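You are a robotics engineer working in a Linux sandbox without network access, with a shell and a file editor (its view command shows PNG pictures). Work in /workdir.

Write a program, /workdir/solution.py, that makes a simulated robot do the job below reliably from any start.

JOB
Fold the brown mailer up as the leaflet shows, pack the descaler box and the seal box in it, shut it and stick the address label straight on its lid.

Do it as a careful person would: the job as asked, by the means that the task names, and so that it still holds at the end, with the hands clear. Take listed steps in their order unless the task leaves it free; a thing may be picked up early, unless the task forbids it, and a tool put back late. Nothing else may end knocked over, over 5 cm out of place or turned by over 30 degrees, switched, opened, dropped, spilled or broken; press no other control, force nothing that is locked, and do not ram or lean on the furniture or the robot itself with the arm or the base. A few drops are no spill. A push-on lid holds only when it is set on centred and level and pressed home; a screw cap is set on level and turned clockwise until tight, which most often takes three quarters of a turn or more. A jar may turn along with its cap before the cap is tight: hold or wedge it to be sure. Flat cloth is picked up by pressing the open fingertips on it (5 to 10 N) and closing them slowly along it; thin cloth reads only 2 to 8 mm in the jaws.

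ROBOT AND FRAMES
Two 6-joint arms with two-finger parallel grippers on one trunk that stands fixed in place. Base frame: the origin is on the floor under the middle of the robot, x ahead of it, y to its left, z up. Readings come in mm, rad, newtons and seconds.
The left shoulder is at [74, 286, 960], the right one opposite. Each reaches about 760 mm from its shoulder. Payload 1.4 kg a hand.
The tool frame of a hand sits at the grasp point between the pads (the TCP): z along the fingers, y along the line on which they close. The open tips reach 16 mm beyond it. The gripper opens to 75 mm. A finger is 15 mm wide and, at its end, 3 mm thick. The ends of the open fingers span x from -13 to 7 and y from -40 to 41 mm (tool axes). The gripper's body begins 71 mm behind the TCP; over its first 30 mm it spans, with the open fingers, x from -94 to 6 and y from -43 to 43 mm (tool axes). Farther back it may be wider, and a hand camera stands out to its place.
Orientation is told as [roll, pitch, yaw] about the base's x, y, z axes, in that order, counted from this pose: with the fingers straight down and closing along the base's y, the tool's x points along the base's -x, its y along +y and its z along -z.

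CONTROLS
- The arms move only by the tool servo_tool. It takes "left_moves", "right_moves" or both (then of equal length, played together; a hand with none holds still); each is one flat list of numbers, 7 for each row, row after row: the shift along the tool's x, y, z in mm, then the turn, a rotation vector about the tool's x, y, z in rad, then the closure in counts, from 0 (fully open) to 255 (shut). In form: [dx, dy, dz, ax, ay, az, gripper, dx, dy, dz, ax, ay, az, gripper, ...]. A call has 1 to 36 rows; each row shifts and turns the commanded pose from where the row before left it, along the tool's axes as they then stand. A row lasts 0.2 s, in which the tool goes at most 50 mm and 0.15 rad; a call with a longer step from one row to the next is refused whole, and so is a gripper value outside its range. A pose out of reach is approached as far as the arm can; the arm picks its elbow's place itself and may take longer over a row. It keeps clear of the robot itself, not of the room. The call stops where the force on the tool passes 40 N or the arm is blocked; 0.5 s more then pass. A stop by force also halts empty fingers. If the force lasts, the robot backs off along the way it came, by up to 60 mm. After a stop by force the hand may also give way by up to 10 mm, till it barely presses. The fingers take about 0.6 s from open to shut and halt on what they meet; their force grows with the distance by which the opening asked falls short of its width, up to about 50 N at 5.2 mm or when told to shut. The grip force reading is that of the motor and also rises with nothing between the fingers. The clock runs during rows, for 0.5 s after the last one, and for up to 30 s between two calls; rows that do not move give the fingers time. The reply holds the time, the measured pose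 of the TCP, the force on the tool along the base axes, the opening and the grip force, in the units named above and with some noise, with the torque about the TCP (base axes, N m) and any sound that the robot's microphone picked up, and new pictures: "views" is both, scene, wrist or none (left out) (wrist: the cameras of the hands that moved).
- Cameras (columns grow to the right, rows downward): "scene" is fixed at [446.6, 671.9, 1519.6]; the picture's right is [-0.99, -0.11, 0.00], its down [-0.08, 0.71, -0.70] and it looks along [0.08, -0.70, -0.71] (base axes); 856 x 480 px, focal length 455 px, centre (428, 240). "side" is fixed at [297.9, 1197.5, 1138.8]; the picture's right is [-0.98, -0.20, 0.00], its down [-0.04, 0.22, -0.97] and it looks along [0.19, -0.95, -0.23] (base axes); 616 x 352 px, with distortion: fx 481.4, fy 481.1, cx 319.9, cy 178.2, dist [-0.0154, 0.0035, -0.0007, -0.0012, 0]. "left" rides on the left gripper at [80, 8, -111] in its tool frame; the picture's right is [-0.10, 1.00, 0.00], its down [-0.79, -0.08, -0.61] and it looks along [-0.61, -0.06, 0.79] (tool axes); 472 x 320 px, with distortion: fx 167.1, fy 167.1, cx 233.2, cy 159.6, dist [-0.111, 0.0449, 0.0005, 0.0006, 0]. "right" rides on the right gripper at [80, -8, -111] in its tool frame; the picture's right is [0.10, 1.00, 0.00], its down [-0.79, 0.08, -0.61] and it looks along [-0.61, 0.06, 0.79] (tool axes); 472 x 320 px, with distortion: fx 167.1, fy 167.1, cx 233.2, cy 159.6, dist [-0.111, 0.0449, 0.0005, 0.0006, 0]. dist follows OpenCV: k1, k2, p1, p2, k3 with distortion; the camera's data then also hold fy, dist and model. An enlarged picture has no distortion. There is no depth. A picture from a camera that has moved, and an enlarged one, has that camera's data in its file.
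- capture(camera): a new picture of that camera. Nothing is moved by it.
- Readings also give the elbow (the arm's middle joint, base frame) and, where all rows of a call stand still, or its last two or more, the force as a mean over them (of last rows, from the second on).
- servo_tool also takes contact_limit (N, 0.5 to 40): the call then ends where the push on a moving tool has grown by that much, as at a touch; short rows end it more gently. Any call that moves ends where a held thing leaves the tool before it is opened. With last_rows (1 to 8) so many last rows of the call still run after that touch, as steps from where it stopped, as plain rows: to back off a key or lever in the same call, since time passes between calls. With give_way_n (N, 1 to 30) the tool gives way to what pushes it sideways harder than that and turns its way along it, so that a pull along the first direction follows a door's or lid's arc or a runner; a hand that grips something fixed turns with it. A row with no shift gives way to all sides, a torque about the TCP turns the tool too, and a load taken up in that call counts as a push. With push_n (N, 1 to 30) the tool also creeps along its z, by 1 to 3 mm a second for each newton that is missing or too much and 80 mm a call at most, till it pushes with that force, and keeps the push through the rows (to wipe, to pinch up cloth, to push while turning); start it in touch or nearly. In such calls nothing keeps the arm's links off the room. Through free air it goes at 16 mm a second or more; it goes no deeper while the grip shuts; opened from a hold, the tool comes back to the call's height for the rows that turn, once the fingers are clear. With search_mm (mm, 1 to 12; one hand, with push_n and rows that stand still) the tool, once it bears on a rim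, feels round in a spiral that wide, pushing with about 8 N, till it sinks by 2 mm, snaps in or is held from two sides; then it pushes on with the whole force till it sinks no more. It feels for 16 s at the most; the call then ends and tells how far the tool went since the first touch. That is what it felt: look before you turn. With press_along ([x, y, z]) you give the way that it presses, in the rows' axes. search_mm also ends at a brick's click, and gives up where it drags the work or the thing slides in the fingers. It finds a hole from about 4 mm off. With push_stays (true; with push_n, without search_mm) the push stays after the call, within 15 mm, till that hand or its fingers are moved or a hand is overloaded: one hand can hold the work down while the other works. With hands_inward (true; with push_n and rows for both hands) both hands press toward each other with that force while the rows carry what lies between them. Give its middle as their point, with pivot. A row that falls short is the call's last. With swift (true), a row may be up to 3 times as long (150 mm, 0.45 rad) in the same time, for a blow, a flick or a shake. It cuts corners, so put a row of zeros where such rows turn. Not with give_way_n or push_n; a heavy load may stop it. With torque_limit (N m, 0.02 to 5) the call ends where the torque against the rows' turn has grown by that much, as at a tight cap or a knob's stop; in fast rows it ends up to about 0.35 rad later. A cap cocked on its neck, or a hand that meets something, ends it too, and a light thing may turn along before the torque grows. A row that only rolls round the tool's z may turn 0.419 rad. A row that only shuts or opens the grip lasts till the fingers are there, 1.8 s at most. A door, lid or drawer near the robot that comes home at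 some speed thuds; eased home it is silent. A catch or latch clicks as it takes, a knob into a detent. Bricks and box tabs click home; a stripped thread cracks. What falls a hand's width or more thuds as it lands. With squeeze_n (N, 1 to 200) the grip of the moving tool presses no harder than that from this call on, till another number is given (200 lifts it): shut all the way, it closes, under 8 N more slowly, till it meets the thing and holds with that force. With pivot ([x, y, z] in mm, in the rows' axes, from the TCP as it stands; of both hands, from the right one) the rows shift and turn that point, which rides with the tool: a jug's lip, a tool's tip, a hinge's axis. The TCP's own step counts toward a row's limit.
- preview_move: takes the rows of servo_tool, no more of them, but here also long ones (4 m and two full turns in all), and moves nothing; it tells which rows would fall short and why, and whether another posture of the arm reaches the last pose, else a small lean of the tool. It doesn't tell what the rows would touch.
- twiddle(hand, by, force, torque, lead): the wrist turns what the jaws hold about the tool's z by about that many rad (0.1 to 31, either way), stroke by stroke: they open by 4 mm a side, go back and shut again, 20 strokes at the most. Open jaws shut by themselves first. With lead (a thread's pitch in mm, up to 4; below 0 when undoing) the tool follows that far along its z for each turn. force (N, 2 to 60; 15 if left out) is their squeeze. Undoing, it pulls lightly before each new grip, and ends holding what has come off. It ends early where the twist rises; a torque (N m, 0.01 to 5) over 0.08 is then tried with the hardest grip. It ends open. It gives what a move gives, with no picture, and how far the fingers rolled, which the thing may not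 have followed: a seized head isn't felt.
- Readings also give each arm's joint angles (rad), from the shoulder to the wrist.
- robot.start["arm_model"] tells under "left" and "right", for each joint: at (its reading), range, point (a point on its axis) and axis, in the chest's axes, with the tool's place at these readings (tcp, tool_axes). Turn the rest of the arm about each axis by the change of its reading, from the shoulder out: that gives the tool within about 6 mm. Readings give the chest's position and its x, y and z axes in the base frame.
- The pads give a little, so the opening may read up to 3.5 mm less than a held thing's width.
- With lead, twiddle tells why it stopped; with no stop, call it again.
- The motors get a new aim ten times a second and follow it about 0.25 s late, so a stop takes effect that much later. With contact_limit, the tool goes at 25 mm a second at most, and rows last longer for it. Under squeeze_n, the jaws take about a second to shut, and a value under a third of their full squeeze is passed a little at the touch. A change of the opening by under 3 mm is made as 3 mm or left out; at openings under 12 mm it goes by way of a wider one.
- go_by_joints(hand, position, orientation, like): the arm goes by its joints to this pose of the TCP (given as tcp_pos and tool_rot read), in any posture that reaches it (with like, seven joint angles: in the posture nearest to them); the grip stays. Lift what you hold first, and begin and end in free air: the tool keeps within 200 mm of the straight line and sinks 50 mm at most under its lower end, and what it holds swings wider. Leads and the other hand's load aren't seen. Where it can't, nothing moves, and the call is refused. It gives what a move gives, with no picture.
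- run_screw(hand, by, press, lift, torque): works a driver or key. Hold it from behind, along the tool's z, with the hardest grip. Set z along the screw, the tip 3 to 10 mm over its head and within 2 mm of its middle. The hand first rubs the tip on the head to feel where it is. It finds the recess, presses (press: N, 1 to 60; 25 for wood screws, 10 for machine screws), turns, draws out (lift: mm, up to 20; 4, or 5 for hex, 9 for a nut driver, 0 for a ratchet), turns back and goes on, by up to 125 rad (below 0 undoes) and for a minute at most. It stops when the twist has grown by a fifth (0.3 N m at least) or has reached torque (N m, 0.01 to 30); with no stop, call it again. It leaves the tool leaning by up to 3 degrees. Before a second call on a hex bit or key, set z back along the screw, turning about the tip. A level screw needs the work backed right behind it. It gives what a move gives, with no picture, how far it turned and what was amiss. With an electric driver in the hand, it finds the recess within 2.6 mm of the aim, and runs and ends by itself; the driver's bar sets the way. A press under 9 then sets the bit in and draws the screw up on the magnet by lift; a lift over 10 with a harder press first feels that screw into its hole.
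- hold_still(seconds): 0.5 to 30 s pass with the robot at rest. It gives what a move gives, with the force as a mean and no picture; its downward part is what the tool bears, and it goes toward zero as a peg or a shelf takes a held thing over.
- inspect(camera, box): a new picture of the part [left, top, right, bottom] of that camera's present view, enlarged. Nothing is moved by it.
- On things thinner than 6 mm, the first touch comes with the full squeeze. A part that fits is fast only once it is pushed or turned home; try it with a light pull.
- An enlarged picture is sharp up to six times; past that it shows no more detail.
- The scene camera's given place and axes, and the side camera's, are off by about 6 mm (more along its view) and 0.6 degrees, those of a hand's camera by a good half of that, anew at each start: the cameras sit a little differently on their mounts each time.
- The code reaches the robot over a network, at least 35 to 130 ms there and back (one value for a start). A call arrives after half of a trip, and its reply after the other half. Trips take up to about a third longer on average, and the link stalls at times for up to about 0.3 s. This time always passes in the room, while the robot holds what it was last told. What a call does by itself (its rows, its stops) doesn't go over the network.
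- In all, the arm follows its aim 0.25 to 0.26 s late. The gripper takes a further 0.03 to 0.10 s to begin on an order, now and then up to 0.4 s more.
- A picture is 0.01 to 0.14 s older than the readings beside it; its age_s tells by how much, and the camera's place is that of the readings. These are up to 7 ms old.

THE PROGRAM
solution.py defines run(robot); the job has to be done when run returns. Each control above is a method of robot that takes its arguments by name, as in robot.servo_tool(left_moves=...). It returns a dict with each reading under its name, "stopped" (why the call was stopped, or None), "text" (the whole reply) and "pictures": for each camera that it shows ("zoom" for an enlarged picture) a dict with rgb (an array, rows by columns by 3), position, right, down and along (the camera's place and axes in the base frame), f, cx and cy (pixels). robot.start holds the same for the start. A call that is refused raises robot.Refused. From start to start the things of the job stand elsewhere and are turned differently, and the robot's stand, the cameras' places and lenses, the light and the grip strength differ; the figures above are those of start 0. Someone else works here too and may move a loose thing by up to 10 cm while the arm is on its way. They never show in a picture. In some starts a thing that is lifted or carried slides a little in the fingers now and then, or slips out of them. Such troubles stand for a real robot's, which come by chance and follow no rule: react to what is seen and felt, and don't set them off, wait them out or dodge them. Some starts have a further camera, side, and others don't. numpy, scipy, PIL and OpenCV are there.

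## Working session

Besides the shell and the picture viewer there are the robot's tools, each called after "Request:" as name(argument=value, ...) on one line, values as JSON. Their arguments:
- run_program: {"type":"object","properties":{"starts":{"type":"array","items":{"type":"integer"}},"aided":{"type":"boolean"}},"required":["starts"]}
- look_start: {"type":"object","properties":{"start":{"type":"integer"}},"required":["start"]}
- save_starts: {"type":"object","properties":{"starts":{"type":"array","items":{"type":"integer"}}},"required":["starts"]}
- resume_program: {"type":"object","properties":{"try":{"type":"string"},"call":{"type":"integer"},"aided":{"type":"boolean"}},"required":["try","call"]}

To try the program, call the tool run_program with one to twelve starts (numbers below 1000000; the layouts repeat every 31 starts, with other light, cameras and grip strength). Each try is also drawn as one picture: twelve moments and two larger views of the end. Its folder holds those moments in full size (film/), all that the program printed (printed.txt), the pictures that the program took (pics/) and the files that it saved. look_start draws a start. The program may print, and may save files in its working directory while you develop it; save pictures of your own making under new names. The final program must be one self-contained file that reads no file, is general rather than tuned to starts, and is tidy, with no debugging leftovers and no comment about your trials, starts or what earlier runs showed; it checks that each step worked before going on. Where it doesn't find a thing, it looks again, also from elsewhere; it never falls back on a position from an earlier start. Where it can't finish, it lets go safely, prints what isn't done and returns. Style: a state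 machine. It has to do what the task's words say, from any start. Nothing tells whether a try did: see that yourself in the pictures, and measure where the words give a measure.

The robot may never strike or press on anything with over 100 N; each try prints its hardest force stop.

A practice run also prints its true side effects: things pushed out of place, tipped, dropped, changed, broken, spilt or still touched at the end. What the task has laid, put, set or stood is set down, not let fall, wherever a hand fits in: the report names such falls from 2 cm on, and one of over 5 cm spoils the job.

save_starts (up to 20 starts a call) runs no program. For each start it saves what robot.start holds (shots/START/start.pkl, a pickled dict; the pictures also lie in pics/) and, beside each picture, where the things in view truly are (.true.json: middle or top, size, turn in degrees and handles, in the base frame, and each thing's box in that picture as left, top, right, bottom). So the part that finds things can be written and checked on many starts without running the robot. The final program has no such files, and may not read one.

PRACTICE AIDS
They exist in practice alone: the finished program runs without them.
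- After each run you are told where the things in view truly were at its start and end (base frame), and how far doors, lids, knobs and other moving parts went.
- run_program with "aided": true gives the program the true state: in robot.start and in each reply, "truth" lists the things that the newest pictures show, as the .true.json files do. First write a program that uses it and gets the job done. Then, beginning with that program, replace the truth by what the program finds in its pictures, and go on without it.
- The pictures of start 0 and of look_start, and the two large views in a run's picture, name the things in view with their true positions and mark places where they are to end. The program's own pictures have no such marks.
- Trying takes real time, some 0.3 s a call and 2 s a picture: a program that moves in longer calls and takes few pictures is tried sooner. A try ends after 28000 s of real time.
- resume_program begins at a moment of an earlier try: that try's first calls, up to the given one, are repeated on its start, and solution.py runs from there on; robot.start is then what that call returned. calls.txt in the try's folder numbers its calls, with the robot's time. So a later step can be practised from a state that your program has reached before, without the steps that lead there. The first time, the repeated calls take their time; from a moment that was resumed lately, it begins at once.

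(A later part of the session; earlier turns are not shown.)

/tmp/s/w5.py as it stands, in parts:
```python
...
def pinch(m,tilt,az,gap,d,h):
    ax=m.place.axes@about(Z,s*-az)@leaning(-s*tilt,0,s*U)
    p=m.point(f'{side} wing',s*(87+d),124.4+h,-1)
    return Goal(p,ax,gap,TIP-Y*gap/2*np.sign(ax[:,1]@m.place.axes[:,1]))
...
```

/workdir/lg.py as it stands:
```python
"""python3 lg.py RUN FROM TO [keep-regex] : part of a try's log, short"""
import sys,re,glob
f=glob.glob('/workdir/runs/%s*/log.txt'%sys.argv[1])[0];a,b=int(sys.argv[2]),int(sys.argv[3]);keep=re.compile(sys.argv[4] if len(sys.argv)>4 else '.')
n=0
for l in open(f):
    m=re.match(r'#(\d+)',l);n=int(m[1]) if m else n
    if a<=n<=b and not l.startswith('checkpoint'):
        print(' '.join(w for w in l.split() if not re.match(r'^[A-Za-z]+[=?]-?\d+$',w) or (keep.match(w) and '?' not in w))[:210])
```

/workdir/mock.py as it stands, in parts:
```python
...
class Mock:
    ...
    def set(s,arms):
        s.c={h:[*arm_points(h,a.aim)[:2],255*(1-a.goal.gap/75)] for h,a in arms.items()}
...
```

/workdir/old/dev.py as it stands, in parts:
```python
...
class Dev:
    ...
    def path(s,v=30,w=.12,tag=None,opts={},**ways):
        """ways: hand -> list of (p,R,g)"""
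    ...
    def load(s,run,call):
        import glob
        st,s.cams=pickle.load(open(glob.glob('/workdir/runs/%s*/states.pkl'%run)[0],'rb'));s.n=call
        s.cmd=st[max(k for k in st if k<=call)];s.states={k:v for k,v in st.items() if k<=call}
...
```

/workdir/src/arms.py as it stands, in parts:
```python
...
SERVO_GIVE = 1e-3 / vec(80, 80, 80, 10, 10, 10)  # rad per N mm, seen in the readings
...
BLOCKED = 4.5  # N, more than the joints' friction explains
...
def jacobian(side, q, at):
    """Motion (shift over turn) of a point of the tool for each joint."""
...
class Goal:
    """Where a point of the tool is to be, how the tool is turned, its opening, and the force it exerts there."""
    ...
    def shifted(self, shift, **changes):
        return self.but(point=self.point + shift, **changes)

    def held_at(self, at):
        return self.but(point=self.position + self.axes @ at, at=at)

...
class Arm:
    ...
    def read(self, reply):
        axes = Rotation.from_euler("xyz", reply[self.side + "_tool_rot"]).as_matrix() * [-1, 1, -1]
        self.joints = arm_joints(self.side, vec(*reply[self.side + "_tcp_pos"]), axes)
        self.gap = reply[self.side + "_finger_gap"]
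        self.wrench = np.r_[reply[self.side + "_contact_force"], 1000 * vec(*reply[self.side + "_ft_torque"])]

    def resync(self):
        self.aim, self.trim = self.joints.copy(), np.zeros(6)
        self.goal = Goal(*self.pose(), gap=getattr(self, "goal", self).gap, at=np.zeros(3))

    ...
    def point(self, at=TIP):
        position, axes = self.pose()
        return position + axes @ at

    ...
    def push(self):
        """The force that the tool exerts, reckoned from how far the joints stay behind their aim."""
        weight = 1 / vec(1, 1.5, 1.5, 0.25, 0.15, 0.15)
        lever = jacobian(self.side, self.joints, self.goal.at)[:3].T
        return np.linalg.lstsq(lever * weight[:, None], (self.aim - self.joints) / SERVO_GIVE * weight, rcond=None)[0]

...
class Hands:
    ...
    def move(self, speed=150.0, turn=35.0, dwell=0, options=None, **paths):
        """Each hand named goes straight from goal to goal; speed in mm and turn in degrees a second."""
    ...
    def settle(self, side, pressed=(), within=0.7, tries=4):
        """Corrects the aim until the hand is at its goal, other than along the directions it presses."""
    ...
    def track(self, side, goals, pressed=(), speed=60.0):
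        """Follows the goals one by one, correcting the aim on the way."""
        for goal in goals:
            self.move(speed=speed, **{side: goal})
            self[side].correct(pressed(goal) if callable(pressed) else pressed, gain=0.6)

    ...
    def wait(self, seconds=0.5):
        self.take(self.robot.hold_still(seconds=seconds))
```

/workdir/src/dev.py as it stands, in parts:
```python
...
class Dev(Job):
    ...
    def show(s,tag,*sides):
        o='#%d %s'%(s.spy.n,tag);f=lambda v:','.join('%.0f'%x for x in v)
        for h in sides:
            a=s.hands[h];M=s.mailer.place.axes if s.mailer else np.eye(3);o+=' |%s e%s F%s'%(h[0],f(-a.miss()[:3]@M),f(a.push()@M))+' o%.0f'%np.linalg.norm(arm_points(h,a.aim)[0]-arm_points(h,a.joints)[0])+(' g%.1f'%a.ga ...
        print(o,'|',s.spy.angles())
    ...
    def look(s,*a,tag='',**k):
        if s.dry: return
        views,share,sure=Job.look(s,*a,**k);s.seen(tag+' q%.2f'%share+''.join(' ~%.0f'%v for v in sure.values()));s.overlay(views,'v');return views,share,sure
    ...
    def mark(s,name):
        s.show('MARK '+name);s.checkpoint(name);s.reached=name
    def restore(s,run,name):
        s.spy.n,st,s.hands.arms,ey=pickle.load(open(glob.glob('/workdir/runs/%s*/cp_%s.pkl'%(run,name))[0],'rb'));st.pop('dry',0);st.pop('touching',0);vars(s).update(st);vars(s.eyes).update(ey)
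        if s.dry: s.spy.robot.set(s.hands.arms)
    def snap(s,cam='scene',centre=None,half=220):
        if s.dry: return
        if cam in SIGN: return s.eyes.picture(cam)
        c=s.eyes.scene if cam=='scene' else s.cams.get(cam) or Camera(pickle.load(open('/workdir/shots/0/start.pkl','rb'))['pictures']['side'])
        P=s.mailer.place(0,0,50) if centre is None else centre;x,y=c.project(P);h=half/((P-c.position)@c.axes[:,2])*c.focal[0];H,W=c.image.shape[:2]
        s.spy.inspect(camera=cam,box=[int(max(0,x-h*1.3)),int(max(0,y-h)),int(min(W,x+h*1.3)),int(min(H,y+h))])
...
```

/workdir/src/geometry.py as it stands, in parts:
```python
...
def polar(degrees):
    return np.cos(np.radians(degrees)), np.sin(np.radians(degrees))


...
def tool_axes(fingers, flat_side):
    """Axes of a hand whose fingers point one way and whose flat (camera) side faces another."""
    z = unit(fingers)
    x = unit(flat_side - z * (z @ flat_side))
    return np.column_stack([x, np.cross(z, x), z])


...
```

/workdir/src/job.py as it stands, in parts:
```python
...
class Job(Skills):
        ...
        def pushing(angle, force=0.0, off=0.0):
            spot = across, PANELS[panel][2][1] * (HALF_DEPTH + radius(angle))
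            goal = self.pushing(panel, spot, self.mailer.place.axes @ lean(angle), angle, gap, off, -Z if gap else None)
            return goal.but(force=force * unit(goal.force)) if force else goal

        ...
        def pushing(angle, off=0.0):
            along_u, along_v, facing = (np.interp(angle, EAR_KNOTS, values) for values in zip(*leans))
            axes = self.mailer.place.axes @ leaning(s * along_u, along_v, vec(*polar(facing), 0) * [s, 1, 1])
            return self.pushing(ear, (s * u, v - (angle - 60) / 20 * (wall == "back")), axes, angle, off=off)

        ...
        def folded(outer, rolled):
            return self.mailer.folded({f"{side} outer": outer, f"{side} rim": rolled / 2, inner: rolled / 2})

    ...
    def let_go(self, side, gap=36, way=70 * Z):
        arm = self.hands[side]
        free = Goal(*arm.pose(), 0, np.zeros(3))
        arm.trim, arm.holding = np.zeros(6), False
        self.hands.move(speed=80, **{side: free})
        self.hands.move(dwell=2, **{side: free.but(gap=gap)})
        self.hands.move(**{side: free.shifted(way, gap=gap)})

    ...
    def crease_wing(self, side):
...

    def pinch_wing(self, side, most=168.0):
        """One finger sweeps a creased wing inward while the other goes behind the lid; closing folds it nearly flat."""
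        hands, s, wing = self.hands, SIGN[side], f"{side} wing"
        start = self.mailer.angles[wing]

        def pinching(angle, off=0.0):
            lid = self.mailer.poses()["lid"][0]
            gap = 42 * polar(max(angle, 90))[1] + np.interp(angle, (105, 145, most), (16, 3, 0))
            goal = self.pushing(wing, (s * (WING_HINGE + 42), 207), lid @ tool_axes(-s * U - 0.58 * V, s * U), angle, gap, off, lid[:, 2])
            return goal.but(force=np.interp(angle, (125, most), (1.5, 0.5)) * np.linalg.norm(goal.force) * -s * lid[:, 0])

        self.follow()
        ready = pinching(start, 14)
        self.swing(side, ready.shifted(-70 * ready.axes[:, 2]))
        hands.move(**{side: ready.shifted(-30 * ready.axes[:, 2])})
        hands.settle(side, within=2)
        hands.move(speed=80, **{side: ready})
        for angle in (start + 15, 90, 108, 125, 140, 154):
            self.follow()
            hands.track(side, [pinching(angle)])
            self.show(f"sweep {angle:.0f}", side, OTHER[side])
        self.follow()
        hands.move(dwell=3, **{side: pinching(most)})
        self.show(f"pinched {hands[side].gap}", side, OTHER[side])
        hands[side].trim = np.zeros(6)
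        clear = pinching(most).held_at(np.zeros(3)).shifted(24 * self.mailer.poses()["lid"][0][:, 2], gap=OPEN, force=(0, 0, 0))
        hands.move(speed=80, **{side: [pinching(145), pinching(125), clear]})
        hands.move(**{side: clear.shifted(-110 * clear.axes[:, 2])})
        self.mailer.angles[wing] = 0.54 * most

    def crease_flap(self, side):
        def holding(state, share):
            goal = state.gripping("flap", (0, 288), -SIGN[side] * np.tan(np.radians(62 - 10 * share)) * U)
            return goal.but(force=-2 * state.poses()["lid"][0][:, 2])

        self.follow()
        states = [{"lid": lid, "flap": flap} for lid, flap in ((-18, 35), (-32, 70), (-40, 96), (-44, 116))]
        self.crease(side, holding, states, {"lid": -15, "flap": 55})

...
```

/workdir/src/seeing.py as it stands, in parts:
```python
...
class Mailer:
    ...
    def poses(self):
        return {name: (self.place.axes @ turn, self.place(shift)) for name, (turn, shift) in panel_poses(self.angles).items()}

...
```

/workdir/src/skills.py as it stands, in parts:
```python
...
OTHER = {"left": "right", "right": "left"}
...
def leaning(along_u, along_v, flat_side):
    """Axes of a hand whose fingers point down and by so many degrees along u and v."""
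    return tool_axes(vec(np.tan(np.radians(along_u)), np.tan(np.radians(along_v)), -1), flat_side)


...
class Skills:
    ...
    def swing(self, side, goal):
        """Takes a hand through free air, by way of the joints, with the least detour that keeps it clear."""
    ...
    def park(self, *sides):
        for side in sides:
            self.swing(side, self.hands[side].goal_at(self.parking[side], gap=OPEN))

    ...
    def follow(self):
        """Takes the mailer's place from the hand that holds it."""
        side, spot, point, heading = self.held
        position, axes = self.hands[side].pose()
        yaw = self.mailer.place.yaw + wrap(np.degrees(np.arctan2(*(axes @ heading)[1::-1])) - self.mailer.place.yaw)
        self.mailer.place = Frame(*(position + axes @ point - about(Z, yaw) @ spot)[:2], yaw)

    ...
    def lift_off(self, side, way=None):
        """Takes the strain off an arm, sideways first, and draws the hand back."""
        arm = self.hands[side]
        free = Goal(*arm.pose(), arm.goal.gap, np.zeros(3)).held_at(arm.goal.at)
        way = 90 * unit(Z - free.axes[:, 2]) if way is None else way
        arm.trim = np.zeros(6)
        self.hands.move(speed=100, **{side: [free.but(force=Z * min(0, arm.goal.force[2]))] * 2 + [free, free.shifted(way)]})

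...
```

```bash
cd /workdir; python3 lg.py 075 449 640 'lw|rw|LID|TF'
```

```text
#478 sweep 70 |l e7,-3,7 F1,1,1 o5 |r e6,-15,1 F-1,4,-12 o72 g8.7 | 408,227,744 y-56 t1 lw=82 LID=-4
#479 sweep 90 |l e4,-1,5 F1,1,0 o3 |r e8,-15,1 F-1,3,-12 o72 g8.7 | 410,226,744 y-56 t1 lw=93 LID=-4
#480 sweep 108 |l e2,-3,-0 F0,1,1 o6 |r e11,-14,1 F-1,3,-12 o73 g8.7 | 412,225,744 y-57 t1 lw=106 LID=-8
#481 sweep 125 |l e0,-1,0 F0,1,1 o7 |r e14,-13,1 F-1,3,-12 o73 g8.7 | 415,224,744 y-57 t1 lw=120 LID=-9
#482 sweep 140 |l e-3,-0,0 F1,1,1 o7 g29.4 |r e17,-12,1 F-2,3,-12 o73 g8.7 | 417,222,744 y-58 t1 lw=137 LID=-6
#483 sweep 154 |l e-1,1,-1 F0,1,1 o5 |r e18,-12,1 F-2,3,-12 o73 g8.7 | 419,222,744 y-58 t1 lw=157 LID=-6
#484 pinched 8.6 |l e-3,1,-3 F0,1,1 o5 |r e18,-11,1 F-2,3,-12 o73 g8.7 | 419,222,744 y-58 t1 lw=172 LID=-6
seen q0.76 ~0 [416.5 219.8] -58.3 lw=91
#490 MARK W2 | 416,224,744 y-58 t1 lw=92
#507 set down |l e-4,-4,-3 F-0,1,-16 o39 g2.3 | 398,176,742 y-88 lw=92 LID=-8
seen q0.92 ~0 [398.4 172.3] -88.1 lw=91
#510 MARK W3 | 398,176,742 y-88 lw=92 LID=-8
TROUBLE the right hand closed on nothing ['9, in run', '409, in crease_wing', '391, in crease']
#518 trouble |l e-4,-4,-3 F-0,1,-16 o40 g2.3 |r e-12,8,59 F-0,-2,-9 o57 | 398,176,742 y-88 lw=92 LID=-8
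```

```bash
cd /workdir; cat > /tmp/s/wr.py <<'E'
import sys; sys.path.insert(0,'/workdir/src')
from dev import *
W=pickle.load(open(glob.glob('/workdir/runs/%s*/wrench.pkl'%sys.argv[1])[0],'rb'))
for n,h,aim,q,w in W:
    if h==sys.argv[2] and int(sys.argv[3])<=n<=int(sys.argv[4]):
        J=jacobian(h,q,np.zeros(3));est=-(w@J)*SERVO_GIVE
        print(n,'q',np.degrees(q).round(),'strain',np.degrees(aim-q),'from wrench',np.degrees(est),'F',w[:3])
E
python3 /tmp/s/wr.py 075 right 494 518
```

```text
494 q [51. 60. 63. 22. 81. 17.] strain [ 0.2  4.7  2.1  2.9  1.8 -1.3] from wrench [-0.3  0.  -0.1 -0.9 -0.6 -0.6] F [-1.2  0.   0.3]
495 q [51. 60. 63. 22. 81. 17.] strain [ 0.2  4.7  2.   3.   1.7 -1.3] from wrench [ 0.1 -0.7 -0.5 -1.4  0.4 -0.2] F [-0.2 -0.4 -1.5]
496 q [51. 60. 63. 22. 81. 17.] strain [ 0.2  4.7  2.   3.   1.7 -1.3] from wrench [ 0.3 -0.4 -0.4 -2.1  0.7  0.1] F [-0.4 -1.5 -0.4]
497 q [51. 60. 63. 22. 81. 17.] strain [ 0.1  4.7  2.   3.   1.8 -1.3] from wrench [ 0.5 -0.3 -0.3 -0.8  1.1  0.3] F [ 0.3 -1.6 -0.6]
498 q [51. 57. 64. 22. 78. 17.] strain [ 0.2  2.3 -1.1  0.3  2.8  0.6] from wrench [ 1.  -2.8 -2.6 -9.8  2.   2.4] F [-1.9 -6.5 -5.7]
499 q [51. 55. 63. 17. 79. 18.] strain [-0.1  5.1  0.1  4.7  1.6 -0.4] from wrench [-0.1 -0.1 -0.   0.1 -0.  -0.3] F [ 0.   0.3 -0.2]
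500 q [51. 47. 61. 27. 79. 18.] strain [-0.4  7.2 -3.7  6.4  1.7 -0.7] from wrench [ 0.2 -0.1  0.2  2.2  0.2 -0.3] F [ 1.6  1.3 -0.6]
501 q [-55.  -2. 107.  68. 101.  -7.] strain [  9.    1.5 -12.2   8.9 -11.2   6.6] from wrench [-0.2 -0.3 -0.7 -2.3 -0.1 -0.1] F [-0.5  1.8 -2.1]
502 q [-55.  -1. 107.  69. 101.  -7.] strain [  9.    1.5 -12.2   8.8 -11.2   6.6] from wrench [-0.2  0.1  0.1  0.3 -1.  -0.5] F [1.  0.4 0.4]
503 q [-55.  -1. 107.  69. 101.  -7.] strain [  9.    1.5 -12.2   8.8 -11.2   6.6] from wrench [ 0.  -0.   0.   0.2  0.3  0.2] F [ 0.  -0.3  0. ]
504 q [-55.  -1. 107.  69. 101.  -7.] strain [  9.    1.5 -12.2   8.8 -11.2   6.6] from wrench [ 0.  -0.1  0.1  2.   0.1  0.1] F [ 0.7 -1.2 -0.6]
505 q [-55.  -1. 107.  69. 101.  -7.] strain [  9.    1.5 -12.2   8.8 -11.2   6.6] from wrench [-0.1 -0.  -0.1 -0.3 -0.3 -0. ] F [ 0.3  0.5 -0.3]
506 q [-55.  -1. 107.  69. 101.  -7.] strain [  9.    1.5 -12.2   8.8 -11.2   6.6] from wrench [-0.1 -0.   0.   0.3 -0.5 -0. ] F [ 0.4  0.2 -0.2]
510 q [-55.  -1. 107.  69. 101.  -7.] strain [  9.    1.5 -12.2   8.8 -11.2   6.6] from wrench [-0.1  0.   0.1  0.1 -0.6 -0.3] F [0.6 0.3 0.3]
511 q [ 21.  33.  77.  36. 148. -50.] strain [ 0.5 10.  -9.9 13.3 -3.6 -4.8] from wrench [-0.4 -0.2 -0.8 -4.8 -1.4 -1. ] F [-4.2 -1.5 -0.9]
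512 q [ 25.  34.  78.  28. 146. -45.] strain [ 0.3 10.  -8.9 13.  -2.9 -4.8] from wrench [ 0.1  0.4  0.3  0.4 -0.6 -0.1] F [ 0.  -0.4  1.2]
513 q [ 25.  37.  76.  36. 144. -50.] strain [ 0.4  9.8 -9.6 13.2 -3.7 -4.5] from wrench [ 0.1 -0.1  0.1  0.8  0.7  0.2] F [ 0.9  0.3 -0.4]
514 q [ 25.  35.  78.  27. 146. -45.] strain [ 0.2  8.7 -8.8 13.4 -2.8 -4.8] from wrench [0.6 0.1 0.4 2.2 1.7 0.6] F [2.3 0.  0.3]
515 q [ 28.  38.  77.  21. 144. -40.] strain [ 0.2  8.9 -7.3 11.9 -2.2 -4.4] from wrench [ 0.1 -0.3 -0.2 -0.6  0.7 -0.3] F [ 0.2 -0.2 -0.6]
516 q [ 29.  40.  74.  30. 142. -44.] strain [ 0.1  8.7 -6.8 11.6 -2.7 -4.2] from wrench [-0.8  0.2 -0.6 -4.7 -3.  -1.2] F [-4.8 -1.5  0.7]
517 q [ 29.  39.  78.  20. 143. -40.] strain [ 0.   8.1 -7.6 12.7 -1.6 -4.9] from wrench [ 0.4 -0.1  0.1  1.2  1.4  0.4] F [ 1.8  0.1 -0.4]
```

```bash
cd /workdir; python3 /tmp/s/wr.py 075 right 470 475; python3 /tmp/s/wr.py 075 left 506 512; python3 - <<'E'
p='src/arms.py';t=open(p).read()
t=t.replace('''        self.aim, self.trim = self.joints.copy(), np.zeros(6)
''','''        """Takes the aim from the readings: it lies as far beyond the joints as it must to make the force that is read."""
        force = -self.wrench[:3] * (np.linalg.norm(self.wrench[:3]) > BLOCKED)
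        self.aim, self.trim = self.joints + SERVO_GIVE * (force @ jacobian(self.side, self.joints, np.zeros(3))[:3]), np.zeros(6)
''')
open(p,'w').write(t)
p='src/dev.py';t=open(p).read()
t=t.replace("        if s.dry: s.spy.robot.set(s.hands.arms)","""        if s.dry: return s.spy.robot.set(s.hands.arms)
        for h,a in s.hands.arms.items():
            a.read(s.spy.start)
            if np.linalg.norm(a.push()+a.wrench[:3])>7: g=a.goal;print('DESYNC',h,a.push(),a.wrench[:3]);a.resync();a.holding or s.hands.move(**{h:g})""")
open(p,'w').write(t)
E
cat > solution.py <<'E'
import sys; sys.path.insert(0,'/workdir/src')
from dev import *
@quietly
def run(d):
    d.restore('075_start0','W3');H=d.hands;d.touching=tuple(PANELS)
    H['right'].resync();d.park('right')
    d.crease_wing('right');d.look({'lid':10},8);d.mark('W4')
    d.pinch_wing('right');d.look({'lid':10},8);d.snap(half=150);d.mark('W5')
    d.crease_flap('right');d.park('right');d.look({'lid':10,'flap':15},8);d.snap(half=150);d.mark('W6')
E
python3 mock.py 0
```

```text
474 q [51. 60. 64. 22. 82. 16.] strain [-0.1  4.8  1.9  3.   0.9 -0.6] from wrench [ 0.1 -0.2 -0.3 -1.4  0.1  0.2] F [-0.4 -0.8 -0.3]
475 q [51. 60. 63. 22. 82. 16.] strain [-0.1  4.7  2.   2.9  1.  -0.7] from wrench [-0.1  0.3  0.2  0.8 -0.2 -0.1] F [0.  0.6 0.6]
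506 q [  2.  23. 133.  26.  40.  91.] strain [ 0.4 -0.  -0.2 -1.  -0.3  0.1] from wrench [ 0.2 -0.2 -0.1 -0.5  0.2  0.3] F [-0.1 -0.8 -0.5]
510 q [  3.  25. 133.  25.  42.  92.] strain [ 0.   2.8  1.5 -1.9  8.8 -0.3] from wrench [ 0.   2.6  1.1 -2.2  8.9  0.4] F [-1.5  0.1 15.3]
511 q [  3.  25. 133.  25.  42.  91.] strain [ 0.   2.8  1.5 -1.9  8.8 -0.3] from wrench [ 0.3  2.5  1.  -2.4  9.6  0.3] F [-1.7 -1.1 14.8]
512 q [  3.  25. 133.  25.  42.  92.] strain [ 0.1  2.7  1.6 -2.1  8.8 -0.4] from wrench [ 0.3  2.7  1.3 -1.9 10.7  0.4] F [-1.  -1.4 15.7]MOCK crease 387 {'right reach': (np.float64(0.08), '[ 36.  58.  33.  43. 142. -29.]')}
MOCK crease 389 {'right reach': (np.float64(0.05), '[ 37.  60.  31.  42. 141. -28.]')}
MOCK close_on 189 {'right reach': (np.float64(0.05), '[ 39.  62.  31.  38. 140. -25.]')}
mock done []
```

Request:
resume_program(try="075_start0", call=510, aided=true)

```text
start 0: the program ran to its end; ended at 842 s after 65 calls; force stops 0; side effects: sp box front is still touched; picture: runs/076_start0/film.png
truly, at the start (base frame, mm): brown mailer middle [424.0, 115.0, 741.0], turned -84.0 degrees; descaler box middle [561.0, -416.0, 762.0], turned -17.0 degrees; brown mailer inside top [428.0, 115.0, 743.0], turned -84.0 degrees; seal box middle [586.0, -335.0, 761.0], turned -17.0 degrees; address label middle [616.0, -241.0, 827.0], turned -17.0 degrees; brown mailer right front ear middle [345.0, -16.0, 741.0], turned to -0.0 degrees (shut 90.0, open 0.0); brown mailer front wall middle [332.0, 106.0, 741.0], turned to 0.0 degrees (shut 90.0, open 0.0); brown mailer right outer wall middle [437.0, -15.0, 741.0], turned to 0.0 degrees (shut 90.0, open 0.0); brown mailer right wall top middle [440.0, -49.0,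 741.0], turned to 0.0 degrees (shut 90.0, open 0.0); brown mailer left front ear middle [321.0, 228.0, 741.0], turned to -0.0 degrees (shut 90.0, open 0.0); brown mailer right inner wall middle [443.0, -84.0, 741.0], turned to 0.0 degrees (shut 90.0, open 0.0); brown mailer left outer wall middle [412.0, 244.0, 741.0], turned to 0.0 degrees (shut 90.0, open 0.0); brown mailer right back ear middle [527.0, 2.0, 741.0], turned to 0.0 degrees (shut 90.0, open 0.0); brown mailer back wall middle [517.0, 124.0, 741.0], turned to -0.0 degrees (shut 90.0, open 0.0); brown mailer left wall top middle [408.0, 279.0, 741.0], turned to 0.0 degrees (shut 90.0, open 0.0); brown mailer left inner wall middle [405.0, 313.0, 741.0], turned to 0.0 degrees (shut 90.0, open 0.0)
truly, at the end (base frame, mm): brown mailer middle [401.0, 178.0, 742.0], turned -86.0 degrees; descaler box middle [561.0, -416.0, 762.0], turned -17.0 degrees; seal box middle [586.0, -335.0, 761.0], turned -17.0 degrees; address label middle [616.0, -241.0, 827.0], turned -17.0 degrees; brown mailer front wall middle [340.0, 173.0, 773.0], turned to 90.3 degrees (shut 90.0, open 0.0); brown mailer left inner wall middle [395.0, 269.0, 775.0], turned to 98.5 degrees (shut 90.0, open 0.0); brown mailer left outer wall middle [394.0, 276.0, 773.0], turned to 89.6 degrees (shut 90.0, open 0.0); brown mailer left wall top middle [394.0, 273.0, 805.0], turned to 80.8 degrees (shut 90.0, open 0.0); brown mailer back wall middle [463.0, 183.0, 773.0], turned to 89.2 degrees (shut 90.0, open 0.0); brown mailer right front ear middle [375.0, 81.0, 772.0], turned to 89.6 degrees (shut 90.0, open 0.0); brown mailer left lid wing middle [445.0, 268.0, 869.0], turned to 92.2 degrees (shut 90.0, open 0.0); brown mailer right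 inner wall middle [408.0, 87.0, 775.0], turned to 99.5 degrees (shut 90.0, open 0.0); brown mailer right wall top middle [409.0, 83.0, 805.0], turned to 79.7 degrees (shut 90.0, open 0.0); brown mailer right outer wall middle [409.0, 80.0, 773.0], turned to 89.6 degrees (shut 90.0, open 0.0); brown mailer lid middle [474.0, 184.0, 863.0], turned to -9.7 degrees (shut 90.0, open 0.0); brown mailer right lid wing middle [458.0, 96.0, 869.0], turned to 91.1 degrees (shut 90.0, open 0.0)
truly, parts that move: brown mailer right front ear turns from 90 (shut) to 0 (open) degrees: -0 at the start, -0 to 89.9 on the way, 89.6 at the end; brown mailer front wall turns from 90 (shut) to 0 (open) degrees: 0 at the start, 0 to 90.3 on the way, 90.3 at the end; brown mailer right outer wall turns from 90 (shut) to 0 (open) degrees: 0 at the start, 0 to 90.4 on the way, 89.6 at the end; brown mailer right wall top turns from 90 (shut) to 0 (open) degrees: 0 at the start, 0 to 80.7 on the way, 79.7 at the end; brown mailer left front ear turns from 90 (shut) to 0 (open) degrees: -0 at the start, -0 to -0 on the way, -0 at the end; brown mailer right inner wall turns from 90 (shut) to 0 (open) degrees: 0 at the start, 0 to 99.9 on the way, 99.5 at the end; brown mailer left outer wall turns from 90 (shut) to 0 (open) degrees: 0 at the start, 0 to 89.6 on the way, 89.6 at the end; brown mailer right back ear turns from 90 (shut) to 0 (open) degrees: 0 at the start, 0 to 89.6 on the way, 89.6 at the end
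reached W6
```

```bash
cd /workdir; python3 lg.py 076 449 640 'lw|rw|LID|TF'
```

```text
#522 gripped |r e-0,0,-0 F1,-0,0 o4 g2.1 | 398,174,741 y-88 lw=92 LID=-8
#523 bend [30] |r e-0,-1,-0 F0,1,-0 o5 g2.1 |l e-1,-4,-1 F-1,1,-16 o42 g2.3 | 398,174,741 y-88 lw=92 LID=-8 rw=29
#524 bend [60] |r e-1,-2,-0 F1,1,-0 o6 g2.1 |l e-1,-4,-1 F-1,1,-16 o42 g2.3 | 398,174,741 y-88 LID=-6 rw=59
#525 bend [88] |r e-1,-1,-0 F0,1,0 o7 g2.1 |l e-1,-4,-1 F-1,1,-16 o42 g2.3 | 398,174,741 y-88 LID=-6 rw=87
#526 bend [110] |r e-2,-2,1 F1,1,0 o8 g2.1 |l e-1,-4,-1 F-1,1,-16 o42 g2.3 | 398,174,742 y-87 LID=-6 rw=109
seen q0.79 ~0 [399.1 171.4] -87.7 lw=91 rw=55
#533 MARK W4 | 398,174,742 y-87 lw=92 rw=54
#541 sweep 70 |r e-5,-1,4 F1,-0,1 o9 |l e-1,-4,-1 F-1,1,-16 o42 g2.3 | 398,174,742 y-87 LID=-3 rw=76
#542 sweep 90 |r e-1,1,5 F0,-0,0 o6 |l e-1,-4,-1 F-1,1,-16 o42 g2.3 | 398,174,742 y-87 LID=-3 rw=92
#543 sweep 108 |r e-0,-4,2 F-0,0,0 o7 |l e-1,-4,-1 F-1,1,-16 o42 g2.3 | 398,174,742 y-87 LID=-9 rw=107
#544 sweep 125 |r e-0,-4,0 F0,0,1 o9 |l e-1,-4,-1 F-1,1,-16 o42 g2.3 | 398,174,742 y-87 LID=-10 rw=121
#545 sweep 140 |r e5,2,1 F-1,0,-0 o8 |l e-1,-4,-1 F-1,1,-16 o42 g2.3 | 398,174,742 y-87 LID=-10 rw=135
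#546 sweep 154 |r e4,3,-0 F-0,-0,0 o5 |l e-1,-4,-1 F-1,1,-16 o42 g2.3 | 398,174,742 y-87 LID=-9 rw=154
#547 pinched 8.0 |r e7,3,-2 F-1,0,0 o6 |l e-1,-4,-1 F-1,1,-16 o42 g2.3 | 399,175,742 y-87 LID=-7 rw=172
seen q0.80 ~0 [399.8 171.7] -87.3 lw=91 rw=91
#553 MARK W5 | 399,175,742 y-87 lw=92 rw=91
#563 gripped |r e5,-7,-8 F-2,-0,-2 o14 g2.3 | 399,175,741 y-87 lw=92 LID=-4 rw=91 TF=-4
#564 bend [-18, 35] |r e5,-12,-26 F-4,6,-3 o21 g2.5 |l e-3,-1,-0 F0,1,-18 o43 g2.5 | 402,178,743 y-85 t1 lw=92 LID=-11 rw=91 TF=22
#565 bend [-32, 70] |r e-1,5,-2 F-4,6,-3 o4 g2.5 |l e-3,-1,-0 F0,1,-18 o42 g2.3 | 402,178,743 y-85 t1 lw=92 LID=-27 rw=91 TF=64
#566 bend [-40, 96] |r e-0,3,4 F-2,4,-1 o6 g2.3 |l e-3,-1,-1 F0,1,-18 o42 g2.3 | 402,178,743 y-85 t1 lw=92 LID=-32 rw=91 TF=90
#567 bend [-44, 116] |r e2,4,7 F4,-4,0 o14 g2.3 |l e-3,-1,-1 F0,1,-17 o42 g2.3 | 402,178,742 y-85 lw=92 LID=-35 rw=91 TF=110
seen q0.87 ~0 ~1 [402.7 175. ] -85.8 lw=91 rw=91
#575 MARK W6 | 401,178,742 y-86 lw=92 LID=-9
```

```bash
cd /workdir; grep seen runs/076_start0/log.txt | tail -1; grep checkpoint runs/076_start0/log.txt; cp $(ls runs/076_start0/pics/*zoom.png | tail -1) pics/m.png
```

```text
   seen  q0.87 ~0 ~1 [402.7 175. ] -85.8 front=90 back=88 lid=-7 flap=53 lfe=90 lbe=90 lw=91 lo=90 lr=90 li=90 rfe=90 rbe=90 rw=91 ro=90 rr=90 ri=90
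checkpoint W4 call 533
checkpoint W5 call 553
checkpoint W6 call 575
```

View /workdir/pics/m.png

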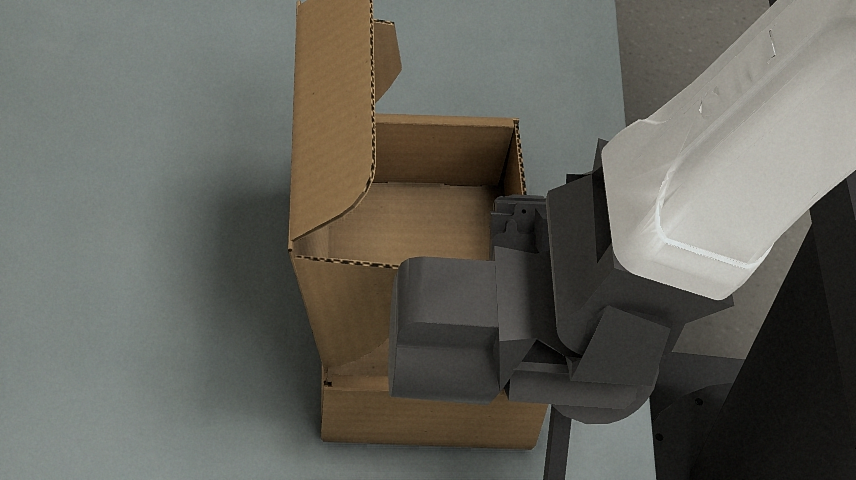

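```bash
cd /workdir; python3 - <<'E'
p='src/job.py';t=open(p).read()
a=t.index('    def pinch_wing(');b=t.index('    def crease_flap')
t=t[:a]+'''    def pinch(self, side, panel, spot, slope, most=168.0):
        """One finger sweeps a creased wing or flap over while the other goes behind the lid; closing folds it nearly flat."""
        hands, s, start = self.hands, SIGN[side], self.mailer.angles[panel]
        _, hinge, outward, _ = PANELS[panel]
        radius = np.subtract(spot, hinge) @ outward[:2]

        def pinching(angle, off=0.0):
            lid = self.mailer.poses()["lid"][0]
            gap = radius * polar(max(angle, 90))[1] + np.interp(angle, (105, 145, most), (16, 3, 0))
            goal = self.pushing(panel, spot, lid @ tool_axes(-s * U - slope * V, s * U), angle, gap, off, lid[:, 2])
            return goal.but(force=np.interp(angle, (125, most), (1.2, 0.4)) * np.linalg.norm(goal.force) * lid @ -outward)

        self.follow()
        ready = pinching(start, 14)
        self.swing(side, ready.shifted(-70 * ready.axes[:, 2]))
        hands.move(**{side: ready.shifted(-30 * ready.axes[:, 2])})
        hands.settle(side, within=2)
        hands.move(speed=80, **{side: ready})
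        for angle in (start + 15, 90, 108, 125, 140, 154):
            self.follow()
            hands.track(side, [pinching(angle)])
            self.show(f"sweep {angle:.0f}", side, OTHER[side])
        self.follow()
        hands.move(dwell=3, **{side: pinching(most)})
        self.show(f"pinched {hands[side].gap}", side, OTHER[side])
        hands[side].trim = np.zeros(6)
        clear = pinching(most).held_at(np.zeros(3)).shifted(26 * self.mailer.poses()["lid"][0][:, 2], gap=OPEN, force=(0, 0, 0))
        hands.move(speed=80, **{side: [pinching(145), pinching(125), clear]})
        hands.move(**{side: clear.shifted(-110 * clear.axes[:, 2])})
        self.mailer.angles[panel] = 0.54 * most

    def pinch_wing(self, side):
        self.pinch(side, f"{side} wing", (SIGN[side] * (WING_HINGE + 42), 207), 0.58)

    def pinch_flap(self, side):
        self.pinch(side, "flap", (0, FLAP_HINGE + 38), 0.8)

    def lean_lid(self):
        """The underside of the fingers bears on the lid's top edge and draws it forward, so that the wings enter."""
        hands, place = self.hands, self.mailer.place

        def bearing(angle, off=0.0):
            state, axes = self.mailer.folded({"lid": angle}), place.axes @ leaning(0, max(48, angle), -V)
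            lid = state.poses()["lid"][0]
            return Goal(state.point("lid", 0, FLAP_HINGE + 1.5, 0) - off * axes[:, 0], axes, 40, vec(7, 0, -2),
                        0 * Z if off else 1.3 * lid[:, 2] - 2.5 * lid[:, 1])

        start = self.mailer.angles["lid"]
        self.swing("left", bearing(start, 50))
        hands.move(left=bearing(start, 12))
        hands.settle("left", within=2)
        for angles in np.array_split(np.linspace(start, 56, 12), 4):
            hands.move(speed=60, left=[bearing(angle) for angle in angles])
            self.show(f"lean {angles[-1]:.0f}", "left")
        hands.move(speed=80, left=[bearing(45).but(force=(0, 0, 0)), bearing(30, 5), bearing(25, 50)])
        self.mailer.angles["lid"] = 30

    def tuck_lid(self):
        """One finger leads the lid down while the other holds the flap in, till the flap is inside the front wall."""
        hands, place = self.hands, self.mailer.place

        def straddling(lid, lean, gap, force=0.0, off=0.0):
            state, axes = self.mailer.folded({"lid": lid}), place.axes @ leaning(0, lean, -U)
            at = TIP + Y * gap / 2 * np.sign(axes[:, 1] @ place.axes[:, 1])
            return Goal(state.point("lid", 0, FLAP_HINGE - 38, -off), axes, gap, at, force * state.poses()["lid"][0][:, 2])

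        start = self.mailer.angles["lid"]
        ready = straddling(start, 15, OPEN, off=5)
        self.swing("left", ready.shifted(70 * Z))
        hands.move(left=ready.shifted(35 * Z))
        hands.settle("left", within=2)
        hands.move(speed=80, left=ready)
        for lid, lean, gap, force in ((40, 12, OPEN, 0.5), (50, 10, 62, 1), (52, 17, 50, 1), (53, 23, 40, 1), (60, 30, 40, 1.3), (67, 37, 40, 1.5)):
            hands.track("left", [straddling(lid, lean, gap, force)], speed=40)
            self.show(f"tuck {lid} {gap}", "left")
        self.snap(half=130)
        hands.heard = ""
        hands.move(speed=40, left=[straddling(70, 15, 44, 2), straddling(73, 12, OPEN, 2), straddling(82, 12, OPEN, 2.5)])
        self.show("lowered", "left")
        for force in (4, 8, 12):
            hands.move(speed=40, dwell=2, left=straddling(90, 12, OPEN, force))
            self.show(f"pressed {force}", "left")
        self.lift_off("left", 110 * Z)
        self.mailer.angles.update(lid=90, flap=90)

'''+t[b:]
open(p,'w').write(t)
E
cat > solution.py <<'E'
import sys; sys.path.insert(0,'/workdir/src')
from dev import *
@quietly
def run(d):
    d.restore('076_start0','W6');H=d.hands;d.touching=tuple(PANELS)
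    d.pinch_flap('right');d.park('right');d.let_go('left',way=d.mailer.place.axes@vec(-50,0,60));d.held=None;d.look({'lid':10,'flap':15},8);d.snap(half=150);d.mark('W7')
    d.lean_lid();d.park('left');d.look({'lid':15,'flap':10},15);d.snap(half=150);d.mark('L1')
    d.tuck_lid();d.park('left');H.wait(3);d.look({'lid':25},15);d.snap(half=150);d.mark('L2')
E
python3 mock.py 0
```

```text
MOCK swing 59 {'right reach': (np.float64(0.05), '[ 31.  54.  31.  67. 136. -41.]')}
MOCK pinch 426 {'right reach': (np.float64(0.05), '[ 35.  57.  31.  63. 138. -41.]')}
MOCK pinch 428 {'right reach': (np.float64(0.05), '[ 38.  59.  31.  58. 137. -38.]')}
MOCK pinch 431 {'right reach': (np.float64(0.05), '[ 39.  60.  31.  56. 136. -36.]')}
MOCK pinch 434 {'right reach': (np.float64(0.05), '[ 40.  66.  31.  49. 135. -35.]')}
MOCK pinch 438 {'right reach': (np.float64(0.05), '[ 41.  64.  31.  50. 135. -34.]')}
MOCK pinch 439 {'right reach': (np.float64(0.05), '[ 34.  56.  31.  65. 139. -43.]')}
mock done []
```

```bash
cd /workdir && ls && wc -l src/*.py && cat solution.py
```

```text
fit.py
layouts.json
lg.py
mock.py
mont.py
old
pics
plot.py
rect.py
runs
scan.py
shots
solution.py
src
start0
state_a.pkl
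state_b.pkl
t_vis.py
truepose.json
  311 src/arms.py
  221 src/cameras.py
   81 src/dev.py
   71 src/geometry.py
  540 src/job.py
   71 src/mailer.py
  191 src/seeing.py
  205 src/skills.py
 1691 total
import sys; sys.path.insert(0,'/workdir/src')
from dev import *
@quietly
def run(d):
    d.restore('076_start0','W6');H=d.hands;d.touching=tuple(PANELS)
    d.pinch_flap('right');d.park('right');d.let_go('left',way=d.mailer.place.axes@vec(-50,0,60));d.held=None;d.look({'lid':10,'flap':15},8);d.snap(half=150);d.mark('W7')
    d.lean_lid();d.park('left');d.look({'lid':15,'flap':10},15);d.snap(half=150);d.mark('L1')
    d.tuck_lid();d.park('left');H.wait(3);d.look({'lid':25},15);d.snap(half=150);d.mark('L2')
```

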